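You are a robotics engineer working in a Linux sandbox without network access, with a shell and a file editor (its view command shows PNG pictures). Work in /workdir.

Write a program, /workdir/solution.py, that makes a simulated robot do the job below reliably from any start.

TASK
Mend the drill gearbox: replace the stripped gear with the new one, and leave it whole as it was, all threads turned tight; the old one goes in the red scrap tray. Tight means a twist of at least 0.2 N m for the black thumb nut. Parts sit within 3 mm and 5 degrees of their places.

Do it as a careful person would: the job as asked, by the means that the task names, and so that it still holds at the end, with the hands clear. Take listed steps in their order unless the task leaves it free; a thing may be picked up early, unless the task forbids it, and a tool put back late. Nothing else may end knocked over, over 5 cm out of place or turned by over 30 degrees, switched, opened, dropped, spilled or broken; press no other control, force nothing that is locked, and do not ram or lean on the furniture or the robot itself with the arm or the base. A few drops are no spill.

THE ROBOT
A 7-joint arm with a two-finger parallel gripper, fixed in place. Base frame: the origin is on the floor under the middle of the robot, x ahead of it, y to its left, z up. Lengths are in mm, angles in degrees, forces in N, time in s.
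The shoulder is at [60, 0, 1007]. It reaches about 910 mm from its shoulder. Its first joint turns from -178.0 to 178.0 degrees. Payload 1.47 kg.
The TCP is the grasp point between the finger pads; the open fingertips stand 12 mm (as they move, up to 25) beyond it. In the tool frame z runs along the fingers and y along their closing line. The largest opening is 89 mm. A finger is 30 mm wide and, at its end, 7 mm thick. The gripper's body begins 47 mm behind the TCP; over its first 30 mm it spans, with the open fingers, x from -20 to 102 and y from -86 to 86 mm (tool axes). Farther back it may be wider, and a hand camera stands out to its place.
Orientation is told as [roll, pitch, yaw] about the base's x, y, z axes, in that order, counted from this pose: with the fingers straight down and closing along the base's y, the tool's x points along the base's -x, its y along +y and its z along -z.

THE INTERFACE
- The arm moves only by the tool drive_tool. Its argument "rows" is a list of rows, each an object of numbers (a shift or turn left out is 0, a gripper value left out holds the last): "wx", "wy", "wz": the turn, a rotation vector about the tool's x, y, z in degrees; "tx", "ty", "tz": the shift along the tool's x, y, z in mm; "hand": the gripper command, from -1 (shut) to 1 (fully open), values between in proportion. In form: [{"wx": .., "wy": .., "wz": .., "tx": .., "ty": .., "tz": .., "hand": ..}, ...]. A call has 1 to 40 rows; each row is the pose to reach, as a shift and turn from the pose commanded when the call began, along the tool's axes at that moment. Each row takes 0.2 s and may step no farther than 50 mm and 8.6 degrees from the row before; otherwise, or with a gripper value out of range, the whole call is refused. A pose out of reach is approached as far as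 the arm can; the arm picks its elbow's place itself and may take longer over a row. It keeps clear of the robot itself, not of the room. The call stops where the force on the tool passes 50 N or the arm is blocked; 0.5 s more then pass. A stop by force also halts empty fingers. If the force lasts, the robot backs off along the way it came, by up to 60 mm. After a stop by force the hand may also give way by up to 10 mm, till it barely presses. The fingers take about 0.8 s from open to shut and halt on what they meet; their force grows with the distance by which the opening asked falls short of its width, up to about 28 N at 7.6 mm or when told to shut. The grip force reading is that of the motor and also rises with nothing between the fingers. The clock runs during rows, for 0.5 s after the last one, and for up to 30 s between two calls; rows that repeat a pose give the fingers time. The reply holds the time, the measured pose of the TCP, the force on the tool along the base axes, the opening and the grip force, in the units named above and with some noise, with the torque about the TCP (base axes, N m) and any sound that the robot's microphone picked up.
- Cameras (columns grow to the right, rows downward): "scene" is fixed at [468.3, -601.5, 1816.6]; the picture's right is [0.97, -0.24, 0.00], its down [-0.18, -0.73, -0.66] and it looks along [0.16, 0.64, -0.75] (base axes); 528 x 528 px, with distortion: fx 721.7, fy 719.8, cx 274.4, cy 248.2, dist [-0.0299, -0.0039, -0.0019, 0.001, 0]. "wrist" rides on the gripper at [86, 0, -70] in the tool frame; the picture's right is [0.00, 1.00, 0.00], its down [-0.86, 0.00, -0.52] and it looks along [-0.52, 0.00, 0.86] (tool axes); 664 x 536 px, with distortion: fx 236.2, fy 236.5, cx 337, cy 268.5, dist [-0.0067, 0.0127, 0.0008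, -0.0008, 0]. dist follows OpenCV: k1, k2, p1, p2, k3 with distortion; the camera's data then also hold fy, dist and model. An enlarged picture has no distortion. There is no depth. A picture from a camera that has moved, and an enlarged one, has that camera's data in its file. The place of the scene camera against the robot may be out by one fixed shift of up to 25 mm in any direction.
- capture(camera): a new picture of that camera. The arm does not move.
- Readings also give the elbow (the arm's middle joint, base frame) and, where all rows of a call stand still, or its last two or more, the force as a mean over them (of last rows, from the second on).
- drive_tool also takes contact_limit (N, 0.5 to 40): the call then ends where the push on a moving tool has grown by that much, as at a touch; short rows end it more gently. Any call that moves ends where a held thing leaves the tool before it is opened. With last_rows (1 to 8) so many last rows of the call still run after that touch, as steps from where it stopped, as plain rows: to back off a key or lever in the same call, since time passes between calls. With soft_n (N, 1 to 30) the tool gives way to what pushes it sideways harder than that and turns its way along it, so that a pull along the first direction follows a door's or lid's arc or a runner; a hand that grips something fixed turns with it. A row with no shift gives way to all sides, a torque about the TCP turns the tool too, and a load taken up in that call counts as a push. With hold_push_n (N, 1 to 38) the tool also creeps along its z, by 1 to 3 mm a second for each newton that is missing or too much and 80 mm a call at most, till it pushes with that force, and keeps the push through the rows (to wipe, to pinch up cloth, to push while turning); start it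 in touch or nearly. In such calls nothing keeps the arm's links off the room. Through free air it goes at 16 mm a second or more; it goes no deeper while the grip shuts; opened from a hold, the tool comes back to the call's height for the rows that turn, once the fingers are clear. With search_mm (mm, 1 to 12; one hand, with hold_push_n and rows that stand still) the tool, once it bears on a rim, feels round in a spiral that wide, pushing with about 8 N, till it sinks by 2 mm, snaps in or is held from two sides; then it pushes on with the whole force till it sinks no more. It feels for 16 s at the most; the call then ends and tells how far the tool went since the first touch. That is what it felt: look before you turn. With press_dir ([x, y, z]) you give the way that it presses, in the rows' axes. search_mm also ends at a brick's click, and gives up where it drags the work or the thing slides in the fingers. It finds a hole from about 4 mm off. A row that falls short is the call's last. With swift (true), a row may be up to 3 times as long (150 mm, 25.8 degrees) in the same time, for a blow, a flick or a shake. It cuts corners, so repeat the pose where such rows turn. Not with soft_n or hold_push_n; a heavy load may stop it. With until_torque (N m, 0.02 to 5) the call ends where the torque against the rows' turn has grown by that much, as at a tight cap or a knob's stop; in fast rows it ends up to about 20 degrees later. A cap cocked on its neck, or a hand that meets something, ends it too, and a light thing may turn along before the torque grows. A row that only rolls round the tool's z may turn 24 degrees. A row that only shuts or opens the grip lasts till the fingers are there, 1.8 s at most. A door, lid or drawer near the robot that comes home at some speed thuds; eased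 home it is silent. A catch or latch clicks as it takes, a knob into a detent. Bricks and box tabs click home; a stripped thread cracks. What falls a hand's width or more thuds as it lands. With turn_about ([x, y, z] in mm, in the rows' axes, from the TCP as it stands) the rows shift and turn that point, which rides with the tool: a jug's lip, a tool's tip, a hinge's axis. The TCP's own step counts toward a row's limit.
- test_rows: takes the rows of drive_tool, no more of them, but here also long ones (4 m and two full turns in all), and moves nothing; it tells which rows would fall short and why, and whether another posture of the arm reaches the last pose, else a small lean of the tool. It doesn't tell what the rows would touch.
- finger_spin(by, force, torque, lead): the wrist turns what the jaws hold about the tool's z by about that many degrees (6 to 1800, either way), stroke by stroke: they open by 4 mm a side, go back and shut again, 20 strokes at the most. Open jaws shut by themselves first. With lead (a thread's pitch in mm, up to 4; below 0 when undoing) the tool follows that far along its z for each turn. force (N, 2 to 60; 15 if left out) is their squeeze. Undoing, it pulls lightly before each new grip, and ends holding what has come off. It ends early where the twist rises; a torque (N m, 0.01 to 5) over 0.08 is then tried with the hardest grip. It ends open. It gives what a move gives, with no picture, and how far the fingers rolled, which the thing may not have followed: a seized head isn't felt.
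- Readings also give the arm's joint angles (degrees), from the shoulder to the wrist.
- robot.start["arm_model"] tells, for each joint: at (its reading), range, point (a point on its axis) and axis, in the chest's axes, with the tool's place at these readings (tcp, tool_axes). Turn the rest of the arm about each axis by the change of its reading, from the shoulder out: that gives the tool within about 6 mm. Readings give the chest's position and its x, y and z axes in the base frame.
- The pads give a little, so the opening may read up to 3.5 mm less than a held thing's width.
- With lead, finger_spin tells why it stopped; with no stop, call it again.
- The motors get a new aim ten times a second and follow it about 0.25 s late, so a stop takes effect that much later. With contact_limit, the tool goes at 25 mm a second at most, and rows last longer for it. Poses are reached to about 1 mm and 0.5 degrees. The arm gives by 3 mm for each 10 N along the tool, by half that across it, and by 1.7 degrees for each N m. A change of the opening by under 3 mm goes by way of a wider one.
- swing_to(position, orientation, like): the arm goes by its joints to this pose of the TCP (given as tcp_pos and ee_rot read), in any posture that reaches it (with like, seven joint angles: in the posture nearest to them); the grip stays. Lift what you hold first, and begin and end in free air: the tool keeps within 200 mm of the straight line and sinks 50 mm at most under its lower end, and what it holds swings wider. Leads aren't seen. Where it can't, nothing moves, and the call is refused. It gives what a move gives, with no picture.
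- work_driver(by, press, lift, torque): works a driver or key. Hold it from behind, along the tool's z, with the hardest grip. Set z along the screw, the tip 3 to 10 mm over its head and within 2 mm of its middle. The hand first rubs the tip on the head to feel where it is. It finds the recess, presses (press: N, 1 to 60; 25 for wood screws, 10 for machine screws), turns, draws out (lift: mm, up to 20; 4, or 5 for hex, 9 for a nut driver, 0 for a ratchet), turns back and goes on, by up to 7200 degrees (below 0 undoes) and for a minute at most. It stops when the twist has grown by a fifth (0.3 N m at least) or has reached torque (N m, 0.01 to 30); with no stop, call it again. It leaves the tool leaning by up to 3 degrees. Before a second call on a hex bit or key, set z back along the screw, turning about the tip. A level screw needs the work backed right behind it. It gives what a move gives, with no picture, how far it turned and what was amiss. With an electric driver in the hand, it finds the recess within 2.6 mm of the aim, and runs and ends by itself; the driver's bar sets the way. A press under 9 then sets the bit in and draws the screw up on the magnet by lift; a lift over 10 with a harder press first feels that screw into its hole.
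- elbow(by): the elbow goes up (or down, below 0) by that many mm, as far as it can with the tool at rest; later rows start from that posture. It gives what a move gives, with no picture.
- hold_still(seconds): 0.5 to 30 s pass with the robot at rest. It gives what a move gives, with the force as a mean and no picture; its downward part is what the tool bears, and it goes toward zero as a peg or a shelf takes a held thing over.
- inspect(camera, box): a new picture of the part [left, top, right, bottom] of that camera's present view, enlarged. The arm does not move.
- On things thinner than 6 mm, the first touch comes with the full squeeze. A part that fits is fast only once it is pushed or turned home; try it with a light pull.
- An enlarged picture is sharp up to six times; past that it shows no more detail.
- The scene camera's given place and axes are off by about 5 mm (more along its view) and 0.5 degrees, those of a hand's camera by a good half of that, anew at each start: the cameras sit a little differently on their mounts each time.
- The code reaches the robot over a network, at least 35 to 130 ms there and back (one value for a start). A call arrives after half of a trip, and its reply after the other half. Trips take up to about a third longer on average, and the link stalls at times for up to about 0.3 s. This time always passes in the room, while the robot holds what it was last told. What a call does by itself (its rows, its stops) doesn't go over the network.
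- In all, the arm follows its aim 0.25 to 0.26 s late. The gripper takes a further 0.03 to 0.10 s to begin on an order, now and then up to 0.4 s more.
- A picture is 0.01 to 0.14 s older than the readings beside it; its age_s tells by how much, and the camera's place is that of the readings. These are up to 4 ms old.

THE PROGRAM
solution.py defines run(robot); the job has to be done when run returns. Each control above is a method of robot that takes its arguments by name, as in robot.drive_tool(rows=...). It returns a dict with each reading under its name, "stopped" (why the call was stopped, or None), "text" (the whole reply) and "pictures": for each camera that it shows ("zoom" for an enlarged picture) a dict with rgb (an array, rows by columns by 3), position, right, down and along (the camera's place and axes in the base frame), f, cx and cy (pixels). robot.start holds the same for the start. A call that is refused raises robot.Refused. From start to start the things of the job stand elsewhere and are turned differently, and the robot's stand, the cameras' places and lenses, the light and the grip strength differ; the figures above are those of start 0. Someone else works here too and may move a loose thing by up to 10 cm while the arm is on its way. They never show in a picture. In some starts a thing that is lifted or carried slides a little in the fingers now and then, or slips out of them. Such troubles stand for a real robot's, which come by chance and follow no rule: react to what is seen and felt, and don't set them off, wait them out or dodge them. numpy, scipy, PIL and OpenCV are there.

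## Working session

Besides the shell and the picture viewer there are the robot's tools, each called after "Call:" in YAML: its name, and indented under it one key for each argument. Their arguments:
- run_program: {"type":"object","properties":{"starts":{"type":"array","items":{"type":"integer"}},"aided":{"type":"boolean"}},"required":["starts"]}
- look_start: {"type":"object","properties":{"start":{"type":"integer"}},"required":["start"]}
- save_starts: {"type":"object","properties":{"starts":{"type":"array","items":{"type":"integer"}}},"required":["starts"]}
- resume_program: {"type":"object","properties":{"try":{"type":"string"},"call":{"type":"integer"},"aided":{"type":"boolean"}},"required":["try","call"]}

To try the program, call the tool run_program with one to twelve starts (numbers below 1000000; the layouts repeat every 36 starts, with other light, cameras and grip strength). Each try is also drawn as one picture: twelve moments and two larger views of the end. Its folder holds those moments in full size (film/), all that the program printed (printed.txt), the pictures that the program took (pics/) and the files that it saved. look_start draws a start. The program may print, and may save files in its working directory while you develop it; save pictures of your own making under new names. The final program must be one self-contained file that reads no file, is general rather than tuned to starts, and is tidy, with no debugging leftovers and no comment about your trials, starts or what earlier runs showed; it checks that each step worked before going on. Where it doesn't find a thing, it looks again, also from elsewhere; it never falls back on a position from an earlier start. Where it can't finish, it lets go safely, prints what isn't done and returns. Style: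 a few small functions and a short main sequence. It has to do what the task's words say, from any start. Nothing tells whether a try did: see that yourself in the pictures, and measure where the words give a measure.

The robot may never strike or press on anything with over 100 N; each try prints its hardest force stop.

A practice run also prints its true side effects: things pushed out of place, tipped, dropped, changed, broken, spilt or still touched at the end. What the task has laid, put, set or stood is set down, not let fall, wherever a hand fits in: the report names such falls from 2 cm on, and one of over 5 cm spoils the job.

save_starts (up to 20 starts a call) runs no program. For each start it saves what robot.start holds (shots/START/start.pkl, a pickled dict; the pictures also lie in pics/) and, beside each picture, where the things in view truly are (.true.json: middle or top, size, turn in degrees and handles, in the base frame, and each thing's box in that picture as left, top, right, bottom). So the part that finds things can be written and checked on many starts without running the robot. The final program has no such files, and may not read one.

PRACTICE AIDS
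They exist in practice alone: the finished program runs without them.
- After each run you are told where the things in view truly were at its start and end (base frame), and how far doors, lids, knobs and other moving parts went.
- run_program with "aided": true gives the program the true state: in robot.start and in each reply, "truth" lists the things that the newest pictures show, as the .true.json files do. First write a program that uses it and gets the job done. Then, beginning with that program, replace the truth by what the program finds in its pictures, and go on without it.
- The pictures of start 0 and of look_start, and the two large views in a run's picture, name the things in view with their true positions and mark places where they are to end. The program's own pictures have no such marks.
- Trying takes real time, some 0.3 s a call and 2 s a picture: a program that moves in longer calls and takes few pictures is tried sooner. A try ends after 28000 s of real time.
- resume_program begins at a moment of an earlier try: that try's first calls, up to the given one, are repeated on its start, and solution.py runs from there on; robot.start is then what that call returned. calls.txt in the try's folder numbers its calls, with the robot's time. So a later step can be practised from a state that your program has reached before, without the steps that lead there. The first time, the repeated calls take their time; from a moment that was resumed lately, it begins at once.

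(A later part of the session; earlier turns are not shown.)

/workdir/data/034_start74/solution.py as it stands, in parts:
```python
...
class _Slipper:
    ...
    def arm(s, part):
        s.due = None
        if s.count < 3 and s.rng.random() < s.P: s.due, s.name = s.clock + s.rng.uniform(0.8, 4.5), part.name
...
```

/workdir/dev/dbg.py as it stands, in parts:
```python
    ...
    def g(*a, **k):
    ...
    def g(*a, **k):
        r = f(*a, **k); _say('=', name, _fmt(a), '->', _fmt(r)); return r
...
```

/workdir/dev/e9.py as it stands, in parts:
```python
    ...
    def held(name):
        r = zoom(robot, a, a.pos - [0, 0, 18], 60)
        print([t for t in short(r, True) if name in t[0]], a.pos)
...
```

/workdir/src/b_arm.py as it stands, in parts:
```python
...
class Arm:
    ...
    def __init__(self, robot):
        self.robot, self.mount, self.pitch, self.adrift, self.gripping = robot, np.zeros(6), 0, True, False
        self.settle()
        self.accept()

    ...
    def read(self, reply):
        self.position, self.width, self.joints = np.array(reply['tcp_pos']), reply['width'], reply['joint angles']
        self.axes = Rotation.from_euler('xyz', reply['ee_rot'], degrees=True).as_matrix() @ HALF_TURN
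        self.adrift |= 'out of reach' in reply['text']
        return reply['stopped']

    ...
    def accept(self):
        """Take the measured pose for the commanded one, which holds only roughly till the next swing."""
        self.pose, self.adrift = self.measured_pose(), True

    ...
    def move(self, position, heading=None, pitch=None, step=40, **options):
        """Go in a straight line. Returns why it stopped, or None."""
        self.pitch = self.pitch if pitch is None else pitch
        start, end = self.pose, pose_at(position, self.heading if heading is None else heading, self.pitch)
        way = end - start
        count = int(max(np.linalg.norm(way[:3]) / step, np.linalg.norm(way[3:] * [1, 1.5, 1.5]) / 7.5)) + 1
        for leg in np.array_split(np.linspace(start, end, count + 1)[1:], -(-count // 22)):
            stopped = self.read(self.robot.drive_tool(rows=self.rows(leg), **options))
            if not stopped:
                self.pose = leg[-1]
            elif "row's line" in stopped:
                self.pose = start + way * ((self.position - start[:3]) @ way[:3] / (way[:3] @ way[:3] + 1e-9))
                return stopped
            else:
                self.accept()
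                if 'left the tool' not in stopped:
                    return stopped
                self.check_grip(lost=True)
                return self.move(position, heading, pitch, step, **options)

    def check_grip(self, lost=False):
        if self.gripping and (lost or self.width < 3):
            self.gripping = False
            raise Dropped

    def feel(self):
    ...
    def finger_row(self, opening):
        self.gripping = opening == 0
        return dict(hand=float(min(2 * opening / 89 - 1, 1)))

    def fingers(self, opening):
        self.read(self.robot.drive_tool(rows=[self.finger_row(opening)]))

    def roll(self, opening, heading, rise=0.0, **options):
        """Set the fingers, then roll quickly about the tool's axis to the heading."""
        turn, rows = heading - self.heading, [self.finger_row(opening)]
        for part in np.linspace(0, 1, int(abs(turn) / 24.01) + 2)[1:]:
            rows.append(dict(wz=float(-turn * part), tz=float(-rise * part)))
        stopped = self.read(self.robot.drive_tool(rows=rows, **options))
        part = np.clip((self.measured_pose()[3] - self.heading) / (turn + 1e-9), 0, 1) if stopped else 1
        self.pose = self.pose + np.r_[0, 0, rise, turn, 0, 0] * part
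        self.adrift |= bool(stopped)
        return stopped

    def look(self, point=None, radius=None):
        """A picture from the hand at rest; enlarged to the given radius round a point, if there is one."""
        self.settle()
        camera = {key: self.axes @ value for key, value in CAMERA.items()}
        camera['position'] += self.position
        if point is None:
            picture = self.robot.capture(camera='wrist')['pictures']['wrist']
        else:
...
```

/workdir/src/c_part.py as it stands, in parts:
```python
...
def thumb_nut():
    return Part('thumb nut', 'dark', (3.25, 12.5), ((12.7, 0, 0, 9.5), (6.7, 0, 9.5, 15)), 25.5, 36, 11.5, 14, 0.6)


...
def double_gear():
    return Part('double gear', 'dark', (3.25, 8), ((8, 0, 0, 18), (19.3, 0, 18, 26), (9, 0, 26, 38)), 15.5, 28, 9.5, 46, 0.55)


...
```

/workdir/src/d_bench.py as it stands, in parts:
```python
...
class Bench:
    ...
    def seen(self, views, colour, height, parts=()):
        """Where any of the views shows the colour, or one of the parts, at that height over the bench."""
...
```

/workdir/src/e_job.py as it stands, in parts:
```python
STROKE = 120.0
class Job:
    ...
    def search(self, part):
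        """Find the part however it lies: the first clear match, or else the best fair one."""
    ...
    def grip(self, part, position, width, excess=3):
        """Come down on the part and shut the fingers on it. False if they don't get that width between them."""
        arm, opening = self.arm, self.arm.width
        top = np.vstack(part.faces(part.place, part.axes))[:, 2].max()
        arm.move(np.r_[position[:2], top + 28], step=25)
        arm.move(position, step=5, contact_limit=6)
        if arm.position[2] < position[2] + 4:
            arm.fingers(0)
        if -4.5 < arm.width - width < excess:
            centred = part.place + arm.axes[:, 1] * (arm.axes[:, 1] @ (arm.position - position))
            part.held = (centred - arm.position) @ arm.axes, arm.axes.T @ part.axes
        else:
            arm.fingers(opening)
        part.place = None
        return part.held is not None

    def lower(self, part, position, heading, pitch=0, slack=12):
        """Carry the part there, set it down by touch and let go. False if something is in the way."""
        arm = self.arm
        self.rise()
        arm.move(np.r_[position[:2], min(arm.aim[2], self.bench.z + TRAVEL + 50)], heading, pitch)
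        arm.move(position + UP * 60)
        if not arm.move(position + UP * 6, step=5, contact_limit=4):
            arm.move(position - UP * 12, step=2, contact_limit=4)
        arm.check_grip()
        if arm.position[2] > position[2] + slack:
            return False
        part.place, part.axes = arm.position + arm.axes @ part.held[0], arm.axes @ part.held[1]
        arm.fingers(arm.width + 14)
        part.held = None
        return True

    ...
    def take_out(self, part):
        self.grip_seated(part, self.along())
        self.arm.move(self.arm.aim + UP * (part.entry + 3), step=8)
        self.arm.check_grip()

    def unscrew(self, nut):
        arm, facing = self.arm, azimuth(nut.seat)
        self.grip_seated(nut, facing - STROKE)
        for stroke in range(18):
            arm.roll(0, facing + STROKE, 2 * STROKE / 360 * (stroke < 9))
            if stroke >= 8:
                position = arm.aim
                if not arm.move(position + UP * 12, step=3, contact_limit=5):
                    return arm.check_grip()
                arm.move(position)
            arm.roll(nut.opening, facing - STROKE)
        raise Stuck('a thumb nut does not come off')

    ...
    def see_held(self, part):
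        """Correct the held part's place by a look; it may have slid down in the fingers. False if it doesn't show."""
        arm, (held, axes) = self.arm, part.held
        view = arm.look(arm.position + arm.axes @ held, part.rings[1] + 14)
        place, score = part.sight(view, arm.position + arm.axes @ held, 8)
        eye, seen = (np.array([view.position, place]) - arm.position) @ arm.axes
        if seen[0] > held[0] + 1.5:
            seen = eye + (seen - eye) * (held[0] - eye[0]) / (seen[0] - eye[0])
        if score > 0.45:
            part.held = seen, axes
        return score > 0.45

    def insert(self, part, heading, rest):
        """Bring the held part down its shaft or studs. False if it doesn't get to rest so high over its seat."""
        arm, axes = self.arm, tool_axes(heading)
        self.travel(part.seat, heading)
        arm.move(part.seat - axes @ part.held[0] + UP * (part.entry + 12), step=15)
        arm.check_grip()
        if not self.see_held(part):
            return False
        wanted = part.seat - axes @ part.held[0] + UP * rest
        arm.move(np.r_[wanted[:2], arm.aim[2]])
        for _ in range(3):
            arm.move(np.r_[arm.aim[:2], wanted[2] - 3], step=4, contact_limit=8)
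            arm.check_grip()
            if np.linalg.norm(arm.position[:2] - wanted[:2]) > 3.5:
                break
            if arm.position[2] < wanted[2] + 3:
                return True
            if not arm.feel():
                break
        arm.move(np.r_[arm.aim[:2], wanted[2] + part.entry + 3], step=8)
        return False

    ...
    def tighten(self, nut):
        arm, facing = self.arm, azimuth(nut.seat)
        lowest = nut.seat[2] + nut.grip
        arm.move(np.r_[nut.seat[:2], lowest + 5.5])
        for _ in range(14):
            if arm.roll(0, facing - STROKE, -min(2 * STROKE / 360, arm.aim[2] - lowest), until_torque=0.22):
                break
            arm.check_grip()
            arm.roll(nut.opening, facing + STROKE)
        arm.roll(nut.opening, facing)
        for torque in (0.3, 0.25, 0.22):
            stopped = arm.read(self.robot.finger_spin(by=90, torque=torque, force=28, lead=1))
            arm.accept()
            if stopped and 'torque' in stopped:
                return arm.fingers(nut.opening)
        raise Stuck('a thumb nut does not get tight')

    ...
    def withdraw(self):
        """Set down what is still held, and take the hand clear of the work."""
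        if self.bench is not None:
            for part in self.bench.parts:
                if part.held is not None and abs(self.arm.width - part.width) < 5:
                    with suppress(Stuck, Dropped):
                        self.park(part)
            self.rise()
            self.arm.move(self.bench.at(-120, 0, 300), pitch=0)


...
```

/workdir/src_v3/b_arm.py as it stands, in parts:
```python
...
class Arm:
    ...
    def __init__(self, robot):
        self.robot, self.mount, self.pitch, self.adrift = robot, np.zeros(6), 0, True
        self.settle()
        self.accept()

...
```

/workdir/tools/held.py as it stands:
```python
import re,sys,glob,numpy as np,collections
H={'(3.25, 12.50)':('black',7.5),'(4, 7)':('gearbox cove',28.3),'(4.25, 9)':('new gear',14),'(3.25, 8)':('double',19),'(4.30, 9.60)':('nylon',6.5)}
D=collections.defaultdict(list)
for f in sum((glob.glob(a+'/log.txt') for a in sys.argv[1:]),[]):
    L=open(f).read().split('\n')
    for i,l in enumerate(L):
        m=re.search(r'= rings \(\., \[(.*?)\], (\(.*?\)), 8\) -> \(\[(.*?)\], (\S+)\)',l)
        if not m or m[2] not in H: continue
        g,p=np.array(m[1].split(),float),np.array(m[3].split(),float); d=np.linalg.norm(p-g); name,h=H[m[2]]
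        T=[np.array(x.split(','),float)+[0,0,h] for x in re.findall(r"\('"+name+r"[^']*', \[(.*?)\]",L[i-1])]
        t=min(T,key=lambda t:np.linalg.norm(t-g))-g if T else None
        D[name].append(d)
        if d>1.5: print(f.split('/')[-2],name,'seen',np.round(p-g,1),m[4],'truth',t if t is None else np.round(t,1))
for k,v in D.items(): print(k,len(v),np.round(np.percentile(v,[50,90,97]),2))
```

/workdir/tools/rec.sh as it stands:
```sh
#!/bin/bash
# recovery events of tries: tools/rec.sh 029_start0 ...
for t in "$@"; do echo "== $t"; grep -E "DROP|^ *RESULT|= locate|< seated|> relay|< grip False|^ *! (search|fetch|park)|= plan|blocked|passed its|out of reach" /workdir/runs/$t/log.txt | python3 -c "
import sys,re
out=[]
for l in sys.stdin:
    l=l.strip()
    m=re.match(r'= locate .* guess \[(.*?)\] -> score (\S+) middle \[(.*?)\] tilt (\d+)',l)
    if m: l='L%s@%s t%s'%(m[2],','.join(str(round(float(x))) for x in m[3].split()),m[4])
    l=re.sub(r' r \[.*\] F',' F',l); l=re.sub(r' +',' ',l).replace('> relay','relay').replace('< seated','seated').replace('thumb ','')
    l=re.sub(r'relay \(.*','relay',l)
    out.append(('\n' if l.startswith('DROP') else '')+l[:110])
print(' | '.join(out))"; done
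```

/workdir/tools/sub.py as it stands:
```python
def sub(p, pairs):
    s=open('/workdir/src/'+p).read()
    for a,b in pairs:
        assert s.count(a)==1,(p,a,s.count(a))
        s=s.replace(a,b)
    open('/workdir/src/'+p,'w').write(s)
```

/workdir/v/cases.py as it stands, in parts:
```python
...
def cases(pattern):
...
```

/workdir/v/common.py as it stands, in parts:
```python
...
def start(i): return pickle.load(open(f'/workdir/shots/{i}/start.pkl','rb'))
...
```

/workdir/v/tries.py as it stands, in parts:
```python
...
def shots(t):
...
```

```bash
cd /workdir && cat > /tmp/e.py <<'E'
exec(open('/workdir/tools/sub.py').read())
sub('b_arm.py',[
("self.check_grip(lost=True)","self.check_grip(np.inf)"),
("""    def check_grip(self, lost=False):
        if self.gripping and (lost or self.width < 3):""","""    def check_grip(self, least_width=3):
        if self.gripping and self.width < least_width:"""),
])
sub('e_job.py',[
("it may have slid down in the fingers.","it may have slid along the fingers."),
("if seen[0] > held[0] + 1.5:","if abs(seen[0] - held[0]) > 1.2:"),
("""(stroke < 9))
""","""(stroke < 9))
            arm.check_grip(nut.width - 5)
"""),
("""            arm.check_grip()
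            arm.roll(nut.opening, facing + STROKE)""","""            arm.check_grip(nut.width - 5)
            arm.roll(nut.opening, facing + STROKE)"""),
])
E
python3 /tmp/e.py; for t in 036_start14 036_start38 036_start79; do n=$(grep -n -E "= rings .*, 8\) ->" runs/$t/log.txt | python3 -c "
import sys,re,numpy as np
for l in sys.stdin:
    m=re.search(r'\[(.*?)\], \(.*?\), 8\) -> \(\[(.*?)\]',l)
    if m and np.linalg.norm(np.array(m[1].split(),float)-np.array(m[2].split(),float))>1.5 and '(3.25, 8)' not in l: print(l.split(':')[0])" | head -1); echo == $t; sed -n "$((n-6)),$((n+9))p" runs/$t/log.txt | grep -v inspect | sed -E 's/ r \[[^]]*\]//; s/ q \[[^]]*\]//; s/ +/ /g' | cut -c1-150; done
```

```text
== 036_start14
 > insert (., thumb nut, 126.55, 6) 
 #377 drive 8 t 677.3 p [739.6, 17.7, 949.9] F [0.4, 0.6, 0.3] Tz -0.01 w 25.1 
 #378 drive 21 t 682.1 p [664.3, 69.6, 949.6] F [0.2, 0.3, -0.6] Tz 0.03 w 24.8 
 #379 drive 3 t 683.4 p [665.3, 69.9, 920.5] F [0.2, 0.1, -0.5] Tz -0.02 w 24.8 
 > see_held (., thumb nut) 
 = rings (., [664.92 70.62 908.97], (3.25, 12.50), 8) -> ([666.44 68.61 908.97], 0.68)
 < see_held True
 #382 drive 1 t 685.5 p [664.1, 72.0, 920.3] F [-0.9, -0.1, 1.2] Tz -0.04 w 24.8 
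 #383 drive 6 {'contact_limit': 8} t 687.6 p [663.8, 71.7, 903.6] F [0.0, 0.2, 0.2] Tz 0.03 w 24.8 stopped in row 6: the force on the tool changed by 
 #384 drive 3 {'hold_push_n': 8, 'search_mm': 3} t 698.0 p [665.3, 68.8, 897.8] F [-0.7, 0.1, -0.4] Tz 0.0 w 24.8 stopped in row 3: it sank and bears 
 #385 drive 1 {'contact_limit': 8} t 698.8 p [665.3, 68.8, 897.8] F [-0.1, 0.5, 1.5] Tz 0.0 w 24.8 
 < insert True
 #386 drive 1 t 699.8 p [665.2, 68.7, 896.4] F [0.1, -0.5, 0.4] Tz -0.01 w 36.2 
 > tighten (., thumb nut) 
 #387 drive 1 t 700.6 p [664.3, 69.5, 899.8] F [-0.3, -0.1, -0.2] Tz 0.0 w 36.2 
== 036_start38
 > insert (., thumb nut, 135.59, 6) 
 #287 drive 8 t 498.1 p [537.2, 175.2, 949.5] F [-0.1, 0.1, 0.0] Tz 0.01 w 25.1 
 #288 drive 10 t 500.7 p [665.3, 169.6, 949.8] F [-0.1, -0.1, -0.4] Tz -0.01 w 24.9 
 #289 drive 3 t 501.8 p [664.6, 168.7, 919.6] F [-0.9, 0.4, 0.3] Tz -0.01 w 24.9 
 > see_held (., thumb nut) 
 = rings (., [664.57 168.46 908.42], (3.25, 12.50), 8) -> ([666.27 166.57 908.42], 0.67)
 < see_held True
 #292 drive 1 t 503.7 p [663.1, 171.4, 919.5] F [0.5, -0.3, 0.1] Tz 0.01 w 24.9 
 #293 drive 6 {'contact_limit': 8} t 505.8 p [663.5, 170.9, 903.4] F [-0.4, -0.4, 0.9] Tz 0.01 w 24.9 stopped in row 6: the force on the tool changed 
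 #294 drive 3 {'hold_push_n': 8, 'search_mm': 3} t 510.2 p [665.0, 169.2, 897.4] F [0.5, 0.5, 0.0] Tz 0.0 w 24.9 stopped in row 3: it sank and bears a
 #295 drive 1 {'contact_limit': 8} t 511.0 p [665.0, 169.2, 897.4] F [-0.3, -0.7, 2.6] Tz -0.01 w 24.9 
 < insert True
 #296 drive 1 t 512.0 p [664.8, 169.0, 896.2] F [-0.4, 0.3, -0.9] Tz -0.02 w 35.7 
 > tighten (., thumb nut) 
 #297 drive 1 t 512.8 p [664.7, 169.0, 899.7] F [0.2, -0.2, -0.9] Tz -0.01 w 35.7 
== 036_start79
 > insert (., cover, 45.24, 0) 
 #304 drive 7 t 535.6 p [555.4, -224.7, 948.7] F [0.0, 0.0, -1.4] Tz -0.03 w 69.8 
 #305 drive 6 t 537.4 p [598.5, -343.0, 949.5] F [-0.1, 0.0, -1.5] Tz -0.03 w 69.8 
 #306 drive 3 t 538.5 p [597.4, -343.1, 913.1] F [0.2, -0.7, -0.9] Tz 0.01 w 69.8 
 > see_held (., cover) 
 = rings (., [ 597.5 -343.1 932.25], (4, 7), 8) -> ([ 601.42 -338.37 932.25], 0.78)
 < see_held True
 #309 drive 1 t 540.5 p [598.7, -342.5, 912.7] F [0.0, 0.1, -2.1] Tz 0.0 w 69.8 
 #310 drive 12 {'contact_limit': 8} t 543.4 p [597.6, -343.7, 870.0] F [-1.0, 0.5, 3.3] Tz -0.06 w 69.8 
 < insert True
 #311 drive 1 t 545.0 p [597.4, -343.4, 870.0] F [0.2, -0.4, 0.1] Tz 0.03 w 88.5 
 > seated (., cover) 
 #312 drive 4 t 546.4 p [597.5, -344.1, 949.0] F [0.9, -0.3, -0.2] Tz -0.05 w 88.5 
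 #313 drive 1 t 547.2 p [597.2, -343.3, 949.3] F [1.4, -1.0, 0.4] Tz 0.0 w 88.5 
 #314 drive 1 t 547.9 p [597.2, -343.4, 949.4] F [0.0, 0.3, -0.4] Tz 0.02 w 88.5 
```

```bash
cd /workdir && cat > tools/loc.py <<'E'
import re,sys,glob,numpy as np,collections
H={'thumb nut':'black','cover':'gearbox cove','new gear':'new gear','double gear':'double','bush':'nylon','stripped gear':'stripped'}
T=collections.defaultdict(list);F=collections.defaultdict(list); seen=set()
for f in sum((glob.glob(a+'/log.txt') for a in sys.argv[1:]),[]):
    t=f.split('/')[-2]
    if t in seen: continue
    seen.add(t); L=open(f).read().split('\n')
    for i,l in enumerate(L):
        m=re.search(r'= locate (.*) guess .* score (\S+) middle \[(.*?)\] tilt (\d+)',l)
        if not m: continue
        p=np.array(m[3].split(),float)
        tr=[np.array(x.split(','),float) for x in re.findall(r"\('"+H[m[1]]+r"[^']*', \[(.*?)\]",' '.join(L[i-8:i]))]
        ok=any(np.linalg.norm(x-p)<8 for x in tr)
        (T if ok else F)[m[1]].append((float(m[2]),t,int(re.search(r'#(\d+)',L[i-1])[1]),int(m[4])))
for k in H: print(k,len(T[k]),'\n  true low',sorted(T[k])[:7],'\n  false high',sorted(F[k])[::-1][:5])
E
python3 tools/loc.py runs/03[56]* data/03[34]*
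```

```text
thumb nut 61 
  true low [(0.33, '034_start80', 166, 92), (0.33, '035_start75', 226, 88), (0.33, '035_start88', 585, 90), (0.36, '035_start84', 147, 88), (0.45, '036_start18', 316, 7), (0.46, '035_start75', 300, 9), (0.47, '034_start80', 204, 16)] 
  false high [(0.24, '035_start84', 183, 43), (0.19, '035_start84', 257, 37), (0.16, '034_start75', 194, 35), (0.11, '035_start84', 245, 155), (0.11, '035_start84', 171, 155)]
cover 51 
  true low [(0.24, '034_start74', 189, 25), (0.24, '034_start74', 237, 26), (0.24, '034_start74', 285, 25), (0.24, '034_start74', 381, 25), (0.24, '034_start74', 405, 27), (0.25, '034_start74', 213, 26), (0.25, '034_start74', 261, 26)] 
  false high [(0.19, '033_start41', 364, 18), (0.09, '033_start37', 205, 39), (0.09, '033_start37', 171, 38), (-0.02, '033_start44', 179, 38), (-0.02, '033_start37', 217, 18)]
new gear 41 
  true low [(0.54, '034_start81', 246, 134), (0.57, '033_start45', 304, 170), (0.58, '033_start45', 342, 133), (0.59, '034_start81', 284, 135), (0.71, '036_start14', 53, 1), (0.73, '033_start40', 481, 23), (0.74, '036_start79', 220, 2)] 
  false high [(0.55, '034_start81', 676, 7), (0.55, '034_start81', 638, 7), (0.55, '034_start81', 556, 5), (0.55, '034_start81', 382, 7), (0.54, '034_start81', 588, 8)]
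double gear 11 
  true low [(0.25, '033_start40', 332, 4), (0.26, '033_start40', 179, 84), (0.28, '035_start90', 265, 19), (0.31, '036_start13', 234, 1), (0.32, '036_start13', 312, 2), (0.36, '035_start90', 381, 3), (0.37, '036_start14', 233, 2)] 
  false high [(-0.02, '036_start14', 257, 158), (-0.03, '035_start90', 277, 22), (-0.05, '036_start13', 324, 122), (-0.05, '036_start13', 246, 122), (-0.05, '035_start90', 417, 147)]
bush 3 
  true low [(0.7, '035_start88', 279, 90), (0.93, '033_start45', 476, 179), (0.94, '035_start88', 401, 1)] 
  false high [(0.2, '035_start88', 291, 79), (0.14, '035_start88', 303, 115), (0.12, '035_start88', 315, 90), (0.1, '035_start88', 327, 89), (-0.05, '035_start88', 351, 83)]
stripped gear 5 
  true low [(0.39, '033_start46', 230, 160), (0.39, '033_start46', 298, 159), (0.61, '033_start46', 188, 131), (0.72, '033_start46', 373, 1), (0.72, '033_start46', 418, 2)] 
  false high [(0.24, '033_start41', 595, 127), (0.24, '033_start41', 537, 127), (0.2, '033_start46', 266, 128), (0.19, '033_start46', 334, 129), (0.18, '033_start46', 242, 132)]
```

```bash
cd /workdir && cat > /tmp/e.py <<'E'
exec(open('/workdir/tools/sub.py').read())
sub('c_part.py',[("15.5, 28, 9.5, 46, 0.55)","15.5, 28, 9.5, 46, 0.4)"),("25.5, 36, 11.5, 14, 0.6)","25.5, 36, 11.5, 14, 0.65)")])
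E
python3 /tmp/e.py; ./build.sh dev/dbg.py; cat > tools/sum.sh <<'E'
#!/bin/bash
# compact recovery events of a run: tools/sum.sh 036
cd /workdir; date; tools/rec.sh $(cd runs; ls -d $1_*) | sed -E 's/( \| seated True)+$//; s/L-[0-9.]+@[^|]*\| //g; s/! (park|fetch) Dropped\(\) \| //g; s/seated True/ok/g' | cut -c1-${2:-360}
grep -c -E "hold_push_n" runs/$1_*/log.txt | grep -v ":0" | tr '\n' ' '; echo; grep -E "^ *! " runs/$1_*/log.txt | sed 's/log.txt: *//; s/runs.//' | tr '\n' ';' | cut -c1-700; echo; python3 tools/held.py runs/$1_* | grep seen
E
chmod +x tools/sum.sh; rm -rf runs/035_*/pics runs/030_*/pics
```

```text
(no output)
```

Call:
run_program:
  starts: [18,108,109,110,111,112,113,114,115,116,117,118]
  aided: true

```text
start 18: the program ran to its end; ended at 613 s after 335 calls; force stops 0; side effects: none; picture: runs/037_start18/film.png
truly, at the start (base frame, mm): new gear middle [652.0, 91.0, 754.0], turned -151.0 degrees; gearbox cover middle [565.0, 80.0, 858.0], turned -90.0 degrees; black thumb nut middle [565.0, 141.0, 875.0], turned -90.0 degrees; black thumb nut middle [565.0, 19.0, 875.0], turned -90.0 degrees; scrap top [465.0, -100.0, 744.0], turned -87.0 degrees
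truly, at the end (base frame, mm): new gear middle [565.0, 96.0, 832.0], turned -68.0 degrees; double gear middle [718.0, -165.0, 757.0], turned -8.0 degrees; nylon bush middle [440.0, 51.0, 746.0], turned -111.0 degrees; gearbox cover middle [451.0, 147.0, 768.0], turned -51.0 degrees; black thumb nut middle [643.0, 194.0, 747.0], turned 174.0 degrees; black thumb nut middle [620.0, -57.0, 747.0], turned 67.0 degrees; stripped gear middle [463.0, -100.0, 758.0], turned 168.0 degrees; scrap top [465.0, -100.0, 744.0], turned -87.0 degrees; red scrap tray middle [465.0, -100.0, 752.0], turned -87.0 degrees; gearbox leaflet middle [833.0, 105.0, 873.0], turned -99.0 degrees; dry cell middle [490.0, -260.0, 765.0], turned -65.0 degrees
Stopped: the double gear was not found. Not done: fit gears, close gearbox

start 108: the program ran to its end; ended at 747 s after 396 calls; force stops 3, the hardest at 66 N; side effects: none; picture: runs/037_start108/film.png
truly, at the start (base frame, mm): new gear middle [606.0, 314.0, 754.0], turned -102.0 degrees; gearbox cover middle [715.0, 180.0, 858.0], turned -90.0 degrees; black thumb nut middle [715.0, 241.0, 875.0], turned -90.0 degrees; black thumb nut middle [715.0, 119.0, 875.0], turned -90.0 degrees; scrap top [615.0, 0.0, 744.0], turned -87.0 degrees; red scrap tray middle [615.0, 0.0, 752.0], turned -87.0 degrees
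truly, at the end (base frame, mm): gearbox cover middle [715.0, 180.0, 858.0], turned -90.0 degrees; black thumb nut middle [715.0, 241.0, 875.0], turned -80.0 degrees; black thumb nut middle [715.0, 119.0, 875.0], turned -169.0 degrees; stripped gear middle [611.0, -1.0, 758.0], turned -175.0 degrees; scrap top [615.0, 0.0, 744.0], turned -87.0 degrees; red scrap tray middle [615.0, 0.0, 752.0], turned -87.0 degrees; gearbox leaflet middle [943.0, 119.0, 873.0], turned -73.0 degrees; dry cell middle [640.0, -160.0, 765.0], turned -65.0 degrees

start 109: the program ran to its end; ended at 711 s after 389 calls; force stops 0; side effects: none; picture: runs/037_start109/film.png
truly, at the start (base frame, mm): new gear middle [854.0, 97.0, 754.0], turned -167.0 degrees; gearbox cover middle [715.0, 130.0, 858.0], turned -90.0 degrees; black thumb nut middle [715.0, 191.0, 875.0], turned -90.0 degrees; black thumb nut middle [715.0, 69.0, 875.0], turned -90.0 degrees; scrap top [615.0, -50.0, 744.0], turned -87.0 degrees
truly, at the end (base frame, mm): gearbox cover middle [716.0, 130.0, 858.0], turned -90.0 degrees; black thumb nut middle [715.0, 191.0, 875.0], turned -84.0 degrees; black thumb nut middle [715.0, 69.0, 875.0], turned -158.0 degrees; stripped gear middle [615.0, -50.0, 758.0], turned 174.0 degrees; scrap top [615.0, -50.0, 744.0], turned -87.0 degrees; red scrap tray middle [615.0, -50.0, 752.0], turned -87.0 degrees; dry cell middle [640.0, -210.0, 765.0], turned -65.0 degrees

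start 110: the program ran to its end; ended at 680 s after 370 calls; force stops 0; side effects: none; picture: runs/037_start110/film.png
truly, at the start (base frame, mm): new gear middle [670.0, 58.0, 754.0], turned -96.0 degrees; gearbox cover middle [665.0, 230.0, 858.0], turned -90.0 degrees; black thumb nut middle [665.0, 291.0, 875.0], turned -90.0 degrees; black thumb nut middle [665.0, 169.0, 875.0], turned -90.0 degrees; scrap top [565.0, 50.0, 744.0], turned -87.0 degrees
truly, at the end (base frame, mm): gearbox cover middle [666.0, 230.0, 858.0], turned -90.0 degrees; black thumb nut middle [665.0, 291.0, 875.0], turned -86.0 degrees; black thumb nut middle [665.0, 169.0, 875.0], turned -163.0 degrees; stripped gear middle [564.0, 51.0, 758.0], turned -175.0 degrees; scrap top [565.0, 50.0, 744.0], turned -87.0 degrees; red scrap tray middle [565.0, 50.0, 752.0], turned -87.0 degrees; gearbox leaflet middle [858.0, 173.0, 873.0], turned -79.0 degrees; dry cell middle [590.0, -110.0, 765.0], turned -65.0 degrees

start 111: the program ran to its end; ended at 106 s after 62 calls; force stops 0; side effects: none; picture: runs/037_start111/film.png
truly, at the start (base frame, mm): new gear middle [732.0, 17.0, 754.0], turned -97.0 degrees; gearbox cover middle [665.0, 230.0, 858.0], turned -90.0 degrees; black thumb nut middle [665.0, 291.0, 875.0], turned -90.0 degrees; black thumb nut middle [665.0, 169.0, 875.0], turned -90.0 degrees; scrap top [565.0, 50.0, 744.0], turned -87.0 degrees; dry cell middle [590.0, -110.0, 765.0], turned -65.0 degrees
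truly, at the end (base frame, mm): new gear middle [732.0, 17.0, 754.0], turned -97.0 degrees; gearbox cover middle [665.0, 230.0, 858.0], turned -90.0 degrees; black thumb nut middle [665.0, 291.0, 875.0], turned -90.0 degrees; black thumb nut middle [665.0, 169.0, 875.0], turned -90.0 degrees; scrap top [565.0, 50.0, 744.0], turned -87.0 degrees; gearbox leaflet middle [952.0, 250.0, 873.0], turned -90.0 degrees; red scrap tray middle [565.0, 50.0, 752.0], turned -87.0 degrees; dry cell middle [680.0, -105.0, 765.0], turned -90.0 degrees; dry cell middle [590.0, -110.0, 765.0], turned -65.0 degrees
Stopped: the gearbox was not found. Not done: find gearbox, find new gear, open gearbox, scrap stripped gear, fit gears, close gearbox

start 112: the program ran to its end; ended at 682 s after 371 calls; force stops 0; side effects: none; picture: runs/037_start112/film.png
truly, at the start (base frame, mm): new gear middle [639.0, -121.0, 754.0], turned -17.0 degrees; gearbox cover middle [615.0, 80.0, 858.0], turned -90.0 degrees; black thumb nut middle [615.0, 141.0, 875.0], turned -90.0 degrees; black thumb nut middle [615.0, 19.0, 875.0], turned -90.0 degrees; scrap top [515.0, -100.0, 744.0], turned -87.0 degrees
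truly, at the end (base frame, mm): gearbox cover middle [616.0, 80.0, 858.0], turned -90.0 degrees; black thumb nut middle [615.0, 141.0, 875.0], turned -109.0 degrees; black thumb nut middle [615.0, 19.0, 875.0], turned -141.0 degrees; stripped gear middle [514.0, -97.0, 758.0], turned 168.0 degrees; scrap top [515.0, -100.0, 744.0], turned -87.0 degrees; red scrap tray middle [515.0, -100.0, 752.0], turned -87.0 degrees; gearbox leaflet middle [811.0, 59.0, 873.0], turned -89.0 degrees; dry cell middle [540.0, -260.0, 765.0], turned -65.0 degrees

start 113: the program ran to its end; ended at 728 s after 376 calls; force stops 0; side effects: none; picture: runs/037_start113/film.png
truly, at the start (base frame, mm): new gear middle [637.0, 8.0, 754.0], turned -66.0 degrees; gearbox cover middle [615.0, 180.0, 858.0], turned -90.0 degrees; black thumb nut middle [615.0, 241.0, 875.0], turned -90.0 degrees; black thumb nut middle [615.0, 119.0, 875.0], turned -90.0 degrees; scrap top [515.0, 0.0, 744.0], turned -87.0 degrees
truly, at the end (base frame, mm): gearbox cover middle [616.0, 180.0, 858.0], turned -90.0 degrees; black thumb nut middle [615.0, 241.0, 875.0], turned -103.0 degrees; black thumb nut middle [615.0, 119.0, 875.0], turned 83.0 degrees; stripped gear middle [513.0, 0.0, 758.0], turned -180.0 degrees; scrap top [515.0, 0.0, 744.0], turned -87.0 degrees; red scrap tray middle [515.0, 0.0, 752.0], turned -87.0 degrees; gearbox leaflet middle [852.0, 182.0, 873.0], turned -78.0 degrees; dry cell middle [540.0, -160.0, 765.0], turned -65.0 degrees

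start 114: the program ran to its end; ended at 857 s after 462 calls; force stops 0; side effects: none; picture: runs/037_start114/film.png
truly, at the start (base frame, mm): new gear middle [496.0, 461.0, 754.0], turned 122.0 degrees; gearbox cover middle [415.0, 530.0, 858.0], turned -90.0 degrees; black thumb nut middle [415.0, 591.0, 875.0], turned -90.0 degrees; black thumb nut middle [415.0, 469.0, 875.0], turned -90.0 degrees; scrap top [418.0, 296.0, 744.0], turned -152.0 degrees
truly, at the end (base frame, mm): gearbox cover middle [416.0, 530.0, 858.0], turned -90.0 degrees; black thumb nut middle [415.0, 591.0, 875.0], turned -137.0 degrees; black thumb nut middle [415.0, 469.0, 875.0], turned -155.0 degrees; stripped gear middle [415.0, 297.0, 758.0], turned -141.0 degrees; scrap top [418.0, 296.0, 744.0], turned -152.0 degrees; red scrap tray middle [418.0, 296.0, 752.0], turned -152.0 degrees; gearbox leaflet middle [666.0, 553.0, 873.0], turned -89.0 degrees; dry cell middle [340.0, 190.0, 765.0], turned -65.0 degrees

start 115: the program ran to its end; ended at 790 s after 428 calls; force stops 0; side effects: none; picture: runs/037_start115/film.png
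truly, at the start (base frame, mm): new gear middle [593.0, -492.0, 754.0], turned 88.0 degrees; gearbox cover middle [597.0, -343.0, 858.0], turned -135.0 degrees; black thumb nut middle [641.0, -300.0, 875.0], turned -135.0 degrees; black thumb nut middle [554.0, -386.0, 875.0], turned -135.0 degrees; scrap top [431.0, -523.0, 744.0], turned -43.0 degrees
truly, at the end (base frame, mm): gearbox cover middle [598.0, -344.0, 858.0], turned -135.0 degrees; black thumb nut middle [641.0, -300.0, 875.0], turned -130.0 degrees; black thumb nut middle [554.0, -386.0, 875.0], turned 158.0 degrees; stripped gear middle [428.0, -521.0, 758.0], turned 125.0 degrees; scrap top [431.0, -523.0, 744.0], turned -43.0 degrees; red scrap tray middle [431.0, -523.0, 752.0], turned -43.0 degrees; dry cell middle [304.0, -530.0, 765.0], turned -110.0 degrees

start 116: the program ran to its end; ended at 773 s after 416 calls; force stops 0; side effects: none; picture: runs/037_start116/film.png
truly, at the start (base frame, mm): new gear middle [450.0, -9.0, 754.0], turned -110.0 degrees; gearbox cover middle [565.0, 80.0, 858.0], turned -90.0 degrees; black thumb nut middle [565.0, 141.0, 875.0], turned -90.0 degrees; black thumb nut middle [565.0, 19.0, 875.0], turned -90.0 degrees; scrap top [696.0, 7.0, 744.0], turned 175.0 degrees; dry cell middle [490.0, -260.0, 765.0], turned -65.0 degrees; dry cell middle [580.0, -255.0, 765.0], turned -90.0 degrees; lamp head middle [475.0, -350.0, 758.0], turned 90.0 degrees; red scrap tray middle [696.0, 7.0, 752.0], turned 175.0 degrees
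truly, at the end (base frame, mm): gearbox cover middle [565.0, 81.0, 858.0], turned -91.0 degrees; black thumb nut middle [565.0, 141.0, 875.0], turned -35.0 degrees; black thumb nut middle [565.0, 19.0, 875.0], turned 163.0 degrees; stripped gear middle [693.0, 6.0, 758.0], turned -180.0 degrees; scrap top [696.0, 7.0, 744.0], turned 175.0 degrees; red scrap tray middle [696.0, 7.0, 752.0], turned 175.0 degrees; dry cell middle [490.0, -260.0, 765.0], turned -65.0 degrees

start 117: the program ran to its end; ended at 696 s after 374 calls; force stops 0; side effects: none; picture: runs/037_start117/film.png
truly, at the start (base frame, mm): new gear middle [627.0, 153.0, 754.0], turned 71.0 degrees; gearbox cover middle [565.0, 280.0, 858.0], turned -90.0 degrees; black thumb nut middle [565.0, 341.0, 875.0], turned -90.0 degrees; black thumb nut middle [565.0, 219.0, 875.0], turned -90.0 degrees; scrap top [507.0, 125.0, 744.0], turned -103.0 degrees
truly, at the end (base frame, mm): gearbox cover middle [566.0, 280.0, 858.0], turned -90.0 degrees; black thumb nut middle [565.0, 341.0, 875.0], turned 149.0 degrees; black thumb nut middle [565.0, 219.0, 875.0], turned -164.0 degrees; stripped gear middle [505.0, 124.0, 758.0], turned -164.0 degrees; scrap top [507.0, 125.0, 744.0], turned -103.0 degrees; red scrap tray middle [507.0, 125.0, 752.0], turned -103.0 degrees; gearbox leaflet middle [775.0, 193.0, 873.0], turned -90.0 degrees; dry cell middle [490.0, -60.0, 765.0], turned -65.0 degrees

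start 118: the program ran to its end; ended at 865 s after 463 calls; force stops 0; side effects: none; picture: runs/037_start118/film.png
truly, at the start (base frame, mm): new gear middle [644.0, -193.0, 754.0], turned -59.0 degrees; gearbox cover middle [565.0, -320.0, 858.0], turned -90.0 degrees; black thumb nut middle [565.0, -259.0, 875.0], turned -90.0 degrees; black thumb nut middle [565.0, -381.0, 875.0], turned -90.0 degrees; scrap top [465.0, -500.0, 744.0], turned -87.0 degrees; red scrap tray middle [465.0, -500.0, 752.0], turned -87.0 degrees
truly, at the end (base frame, mm): gearbox cover middle [565.0, -321.0, 858.0], turned -90.0 degrees; black thumb nut middle [565.0, -259.0, 875.0], turned -111.0 degrees; black thumb nut middle [565.0, -381.0, 875.0], turned -120.0 degrees; stripped gear middle [465.0, -498.0, 758.0], turned -51.0 degrees; scrap top [465.0, -500.0, 744.0], turned -87.0 degrees; red scrap tray middle [465.0, -500.0, 752.0], turned -87.0 degrees; gearbox leaflet middle [815.0, -318.0, 873.0], turned -91.0 degrees; dry cell middle [490.0, -660.0, 765.0], turned -65.0 degrees
```

```bash
cd /workdir && tools/sum.sh 037
```

```text
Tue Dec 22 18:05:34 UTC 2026
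== 037_start108
L0.74@606,314,753 t3 | #167 drive 2 t 347.4 p [716.0, 195.5, 876.8] F [-0.2, -1.6, 0.1] Tz -0.02 w 8.1 q [14, -69] stopped in row 2:  | #168 drive 13 t 348.9 p [714.9, 193.8, 877.3] F [3.6, 1.6, 0.6] Tz -0.03 w 8.1 q [14, -62] stopped in row 3: t | #171 drive 3 t 351.9 p [716.4, 194.9, 877.6] F [-0.3, -0.1, -0.5] Tz 0.03 w 8.1 q [12, -62] stopped in row 3:  
== 037_start109
L0.77@854,96,754 t1 | relay
== 037_start110
L0.76@670,57,753 t2
== 037_start111

== 037_start112
L0.79@640,-121,754 t2
== 037_start113
L0.76@637,7,753 t2
== 037_start114
L0.82@496,461,754 t2 | ok | ok | ok | ok | ok | < grip False | L0.41@337,542,747 t23 | relay
== 037_start115
L0.77@593,-493,753 t3 | ok | relay | L0.76@401,-395,754 t2
== 037_start116
L0.76@450,-9,754 t2
== 037_start117
L0.78@627,153,754 t2
== 037_start118
L0.79@643,-193,753 t2 | ok | ok | ok | ok | < grip False | L0.47@418,-327,748 t23 | relay
== 037_start18
L0.75@652,90,753 t2 | ok | ok | seated False | ! search Stuck('the double gear was not found') | ! fetch Stuck('the double gear was not found')
runs/037_start114/log.txt:1 
037_start108/! survey Dropped();037_start108/! scrap Dropped();037_start111/! find_gearbox Stuck('the gearbox was not found');037_start115/! take_out Dropped();037_start18/! take_out Dropped();037_start18/! insert Dropped();037_start18/! search Stuck('the double gear was not found');037_start18/! fetch Stuck('the double gear was not found');037_start18/! fit Stuck('the double gear was not found');037_start18/! fit_gears Stuck('the double gear was not found');
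```

```bash
cd /workdir && for s in 108 111 114 118 18; do mkdir -p data/037_start$s; cp -r runs/037_start$s/* data/037_start$s/; done; f() { sed -n "$2,$3p" runs/$1/log.txt | grep -v "best_pose\|> see\|< see" | sed -E "s/(inspect|capture).*/\1/; s/ q \[[^]]*\]//; s/ r \[[^]]*\]//; s/ +/ /g; s/stopped in row//; s/ Tz \S+//" | cut -c1-150; }; n=$(grep -n "#167 drive" runs/037_start108/log.txt | cut -d: -f1); f 037_start108 $((n-10)) $((n+4)); echo; f 037_start111 1 40 | grep "spot\|calib"; for s in 114 118; do echo; n=$(grep -n "grip False" runs/037_start$s/log.txt | cut -d: -f1); f 037_start$s $((n-13)) $((n)); done
```

```text
 #161 drive 12 t 338.7 p [715.0, 195.7, 948.3] F [-0.5, 0.3, -0.6] w 30.2 
 #162 drive 1 t 339.6 p [715.0, 195.2, 948.1] F [0.5, -0.7, 0.1] w 30.2 
 > grip (., stripped gear, [714.72 196.28 855.83], 17.70) 
 #163 drive 4 t 341.1 p [714.7, 196.1, 872.5] F [-0.4, -0.2, -0.3] w 30.2 
 #164 drive 4 {'contact_limit': 6} t 342.6 p [714.6, 195.4, 853.4] F [-0.8, -0.3, 0.2] w 30.2 
 #165 drive 1 t 343.8 p [714.6, 195.4, 853.7] F [-0.2, 0.9, 1.0] w 18.2 
 < grip True
 #166 drive 7 t 345.8 p [715.2, 195.7, 876.4] F [14.8, 3.4, -19.6] w 8.1 
 > scrap (., stripped gear) 
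 #167 drive 2 t 347.4 p [716.0, 195.5, 876.8] F [-0.2, -1.6, 0.1] w 8.1  2: the arm was blocked (hand on something outside); the comm
 #168 drive 13 t 348.9 p [714.9, 193.8, 877.3] F [3.6, 1.6, 0.6] w 8.1  3: the force on the tool passed its limit at 66 N (the readi
 #170 capture
 > survey (.) 
 #171 drive 3 t 351.9 p [716.4, 194.9, 877.6] F [-0.3, -0.1, -0.5] w 8.1  3: the arm was blocked (hand on something outside); the comm

 = spot (., [300. 0.], 850, 5) -> (0.71, [675. 215.], 90)
 = spot (., [675. 215.], 150, 3) -> (0, [675. 215.], 0)
 = spot (., [300. 0.], 850, 5) -> (0.71, [675. 215.], 90)
 = spot (., [675. 215.], 150, 3) -> (0, [675. 215.], 0)
 = spot (., [300. 0.], 850, 5) -> (0, [300. 0.], 0)
 = spot (., [300. 0.], 850, 5) -> (0.57, [675. 215.], 90)
 = spot (., [675. 215.], 150, 3) -> (0, [675. 215.], 0)
 = spot (., [300. 0.], 850, 5) -> (0, [300. 0.], 0)
 = spot (., [300. 0.], 850, 5) -> (0.70, [675. 215.], 90)

 #328 drive 2 t 579.0 p [324.5, 633.4, 949.8] F [-0.2, 0.9, 0.2] w 35.9 
 #329 drive 4 t 581.1 p [326.9, 632.9, 819.1] F [-0.5, -0.2, -0.4] w 35.9 
 #331 inspect
 = rings (., [324.88 633.29 755.48], (3.25, 12.50), 4) -> ([324.64 633.15 755.48], 0.83)
 > grip (., thumb nut, [324.64 633.15 766.98], 25.50) 
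 #332 drive 2 t 583.4 p [327.5, 633.6, 783.9] F [0.2, -0.2, 0.3] w 35.9 
 #333 drive 4 {'contact_limit': 6} t 584.7 p [325.4, 633.3, 767.6] F [0.0, -0.2, 0.4] w 35.9 
 #334 drive 1 t 585.9 p [325.3, 633.3, 767.5] F [-0.2, 0.1, 0.0] w 0.4 
 #335 drive 1 t 587.0 p [325.3, 633.3, 767.5] F [-0.3, -0.3, 0.5] w 36.0 
 < grip False

 #281 drive 1 t 484.6 p [452.1, -374.7, 949.9] F [0.0, 0.7, -0.4] w 35.7 
 #282 drive 4 t 486.0 p [451.8, -375.3, 818.1] F [0.6, 0.3, -0.3] w 35.7 
 #284 inspect
 = rings (., [ 451.58 -374.78 754.88], (3.25, 12.50), 4) -> ([ 451.44 -374.56 754.88], 0.76)
 > grip (., thumb nut, [ 451.44 -374.56 766.38], 25.50) 
 #285 drive 2 t 488.2 p [451.3, -375.0, 782.7] F [0.0, 0.9, -0.4] w 35.7 
 #286 drive 4 {'contact_limit': 6} t 489.6 p [451.7, -375.1, 766.2] F [0.7, 0.1, -0.6] w 35.7 
 #287 drive 1 t 490.8 p [451.6, -375.0, 766.0] F [-0.4, 0.3, -0.1] w 0.0 
 #288 drive 1 t 492.1 p [451.6, -375.0, 766.0] F [-0.3, 0.0, 1.1] w 36.2 
 < grip False
```

```bash
cd /workdir && cat > /tmp/e.py <<'E'
exec(open('/workdir/tools/sub.py').read())
sub('b_arm.py',[
("self.robot, self.mount, self.pitch, self.adrift, self.gripping = robot, np.zeros(6), 0, True, False",
 "self.robot, self.mount, self.pitch, self.adrift = robot, np.zeros(6), 0, True\n        self.holding = 0  # the width of the held part"),
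("""                self.pose = start + way * ((self.position - start[:3]) @ way[:3] / (way[:3] @ way[:3] + 1e-9))
                return stopped
            else:
                self.accept()
                if 'left the tool' not in stopped:
                    return stopped
                self.check_grip(np.inf)
                return self.move(position, heading, pitch, step, **options)

    def check_grip(self, least_width=3):
        if self.gripping and self.width < least_width:
            self.gripping = False
            raise Dropped
""","""                self.pose = start + way * ((self.position - start[:3]) @ way[:3] / (way[:3] @ way[:3] + 1e-9))
            else:
                self.accept()
            lost = 'left the tool' in (stopped or '')
            self.check_grip(lost)
            if stopped:
                return self.move(position, heading, pitch, step, **options) if lost else stopped

    def check_grip(self, lost=False):
        \"\"\"If the part has gone, open the fingers, which may have shut on its shaft.\"\"\"
        if self.holding and (lost or self.width < self.holding - 5):
            self.fingers(self.holding + 12)
            raise Dropped
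"""),
("        self.gripping = opening == 0\n","        self.holding = 0\n"),
("""        self.adrift |= bool(stopped)
        return stopped
""","""        self.adrift |= bool(stopped)
        return stopped

    def twist(self, width, heading, rise, **options):
        \"\"\"Shut the fingers on a part of that width and roll with it.\"\"\"
        stopped = self.roll(0, heading, rise, **options)
        self.holding = width
        self.check_grip()
        return stopped
"""),
])
sub('e_job.py',[
("""            part.held = (centred - arm.position) @ arm.axes, arm.axes.T @ part.axes
""","""            part.held, arm.holding = ((centred - arm.position) @ arm.axes, arm.axes.T @ part.axes), width
"""),
("""contact_limit=4)
        arm.check_grip()
""","""contact_limit=4)
"""),
("""step=8)
        self.arm.check_grip()
""","""step=8)
"""),
("""            arm.roll(0, facing + STROKE, 2 * STROKE / 360 * (stroke < 9))
            arm.check_grip(nut.width - 5)
""","""            arm.twist(nut.width, facing + STROKE, 2 * STROKE / 360 * (stroke < 9))
"""),
("return arm.check_grip()","return"),
("""step=15)
        arm.check_grip()
""","""step=15)
"""),
("""contact_limit=8)
            arm.check_grip()
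""","""contact_limit=8)
"""),
("if arm.roll(0, facing - STROKE,","if arm.twist(nut.width, facing - STROKE,"),
("""            arm.check_grip(nut.width - 5)
""",""),
("if part.held is not None and abs(self.arm.width - part.width) < 5:","if part.held is not None and self.arm.holding:"),
])
E
python3 /tmp/e.py; grep -n check_grip src/*.py; ls runs/037_start111/pics | head; python3 - <<'E'
exec(open('/workdir/v/cases.py').read())
S,n=shots('037_start111'); k=sorted(S)[0]; v=S[k][0]; m=v.colours
ov=np.dstack([m['dull']*255,m['mat']*255,m['warm']*255]).astype(np.uint8)
cv2.imwrite('/workdir/view/m.png',np.hstack([np.uint8(v.rgb)[:,:,::-1],ov]))
rgb=cv2.GaussianBlur(v.rgb,(0,0),0.6)+2; g=rgb[...,1]>1.1*np.maximum(rgb[...,0],rgb[...,2]); print(g.mean(),np.median(rgb[g],0),{c:round(x.mean(),3) for c,x in m.items()})
E
```

```text
src/b_arm.py:123:            self.check_grip(lost)
src/b_arm.py:127:    def check_grip(self, lost=False):
src/b_arm.py:161:        self.check_grip()
000_scene.json
000_scene.png
000_wrist.json
000_wrist.png
008_wrist.json
008_wrist.png
012_scene.json
012_scene.png
018_wrist.json
018_wrist.png
0.0037706797338608166 [129.28 143.19  97.37] {'mat': np.float64(0.435), 'dark': np.float64(0.002), 'pale': np.float64(0.0), 'red': np.float64(0.0), 'warm': np.float64(0.18), 'brass': np.float64(0.175), 'dull': np.float64(0.35)}
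```

View /workdir/view/m.png

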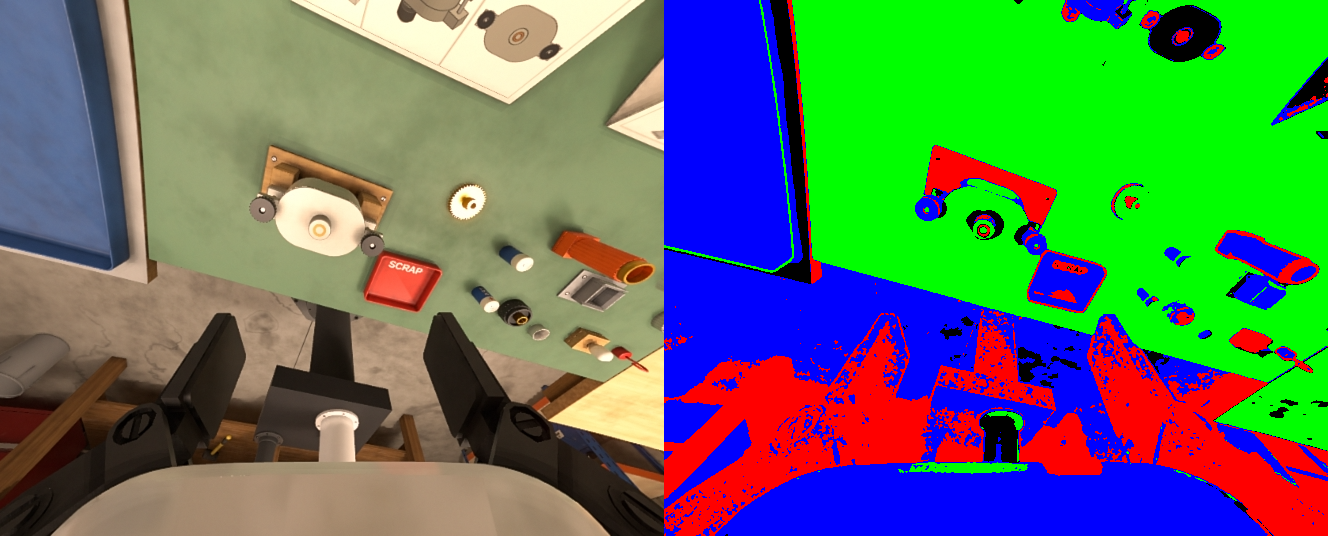

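Call:
save_starts:
  starts: [144,145,146,147,148,149,150,151,152,153,154,155,156,157,158,159,160,161,162,163]

```text
shots/144: start.pkl, pics/000_scene.true.json, pics/000_wrist.true.json
shots/145: start.pkl, pics/000_scene.true.json, pics/000_wrist.true.json
shots/146: start.pkl, pics/000_scene.true.json, pics/000_wrist.true.json
shots/147: start.pkl, pics/000_scene.true.json, pics/000_wrist.true.json
shots/148: start.pkl, pics/000_scene.true.json, pics/000_wrist.true.json
shots/149: start.pkl, pics/000_scene.true.json, pics/000_wrist.true.json
shots/150: start.pkl, pics/000_scene.true.json, pics/000_wrist.true.json
shots/151: start.pkl, pics/000_scene.true.json, pics/000_wrist.true.json
shots/152: start.pkl, pics/000_scene.true.json, pics/000_wrist.true.json
shots/153: start.pkl, pics/000_scene.true.json, pics/000_wrist.true.json
shots/154: start.pkl, pics/000_scene.true.json, pics/000_wrist.true.json
shots/155: start.pkl, pics/000_scene.true.json, pics/000_wrist.true.json
shots/156: start.pkl, pics/000_scene.true.json, pics/000_wrist.true.json
shots/157: start.pkl, pics/000_scene.true.json, pics/000_wrist.true.json
shots/158: start.pkl, pics/000_scene.true.json, pics/000_wrist.true.json
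shots/159: start.pkl, pics/000_scene.true.json, pics/000_wrist.true.json
shots/160: start.pkl, pics/000_scene.true.json, pics/000_wrist.true.json
shots/161: start.pkl, pics/000_scene.true.json, pics/000_wrist.true.json
shots/162: start.pkl, pics/000_scene.true.json, pics/000_wrist.true.json
shots/163: start.pkl, pics/000_scene.true.json, pics/000_wrist.true.json
```

```bash
cd /workdir; ls shots | wc -l; ls shots | sort -n | tr '\n' ' '; df -h /workdir | tail -1
```

```text
40
0 1 2 3 4 5 6 7 8 9 10 11 12 13 14 15 16 17 18 19 144 145 146 147 148 149 150 151 152 153 154 155 156 157 158 159 160 161 162 163 /dev/vda        252G  5.3G   76G   7% /
```

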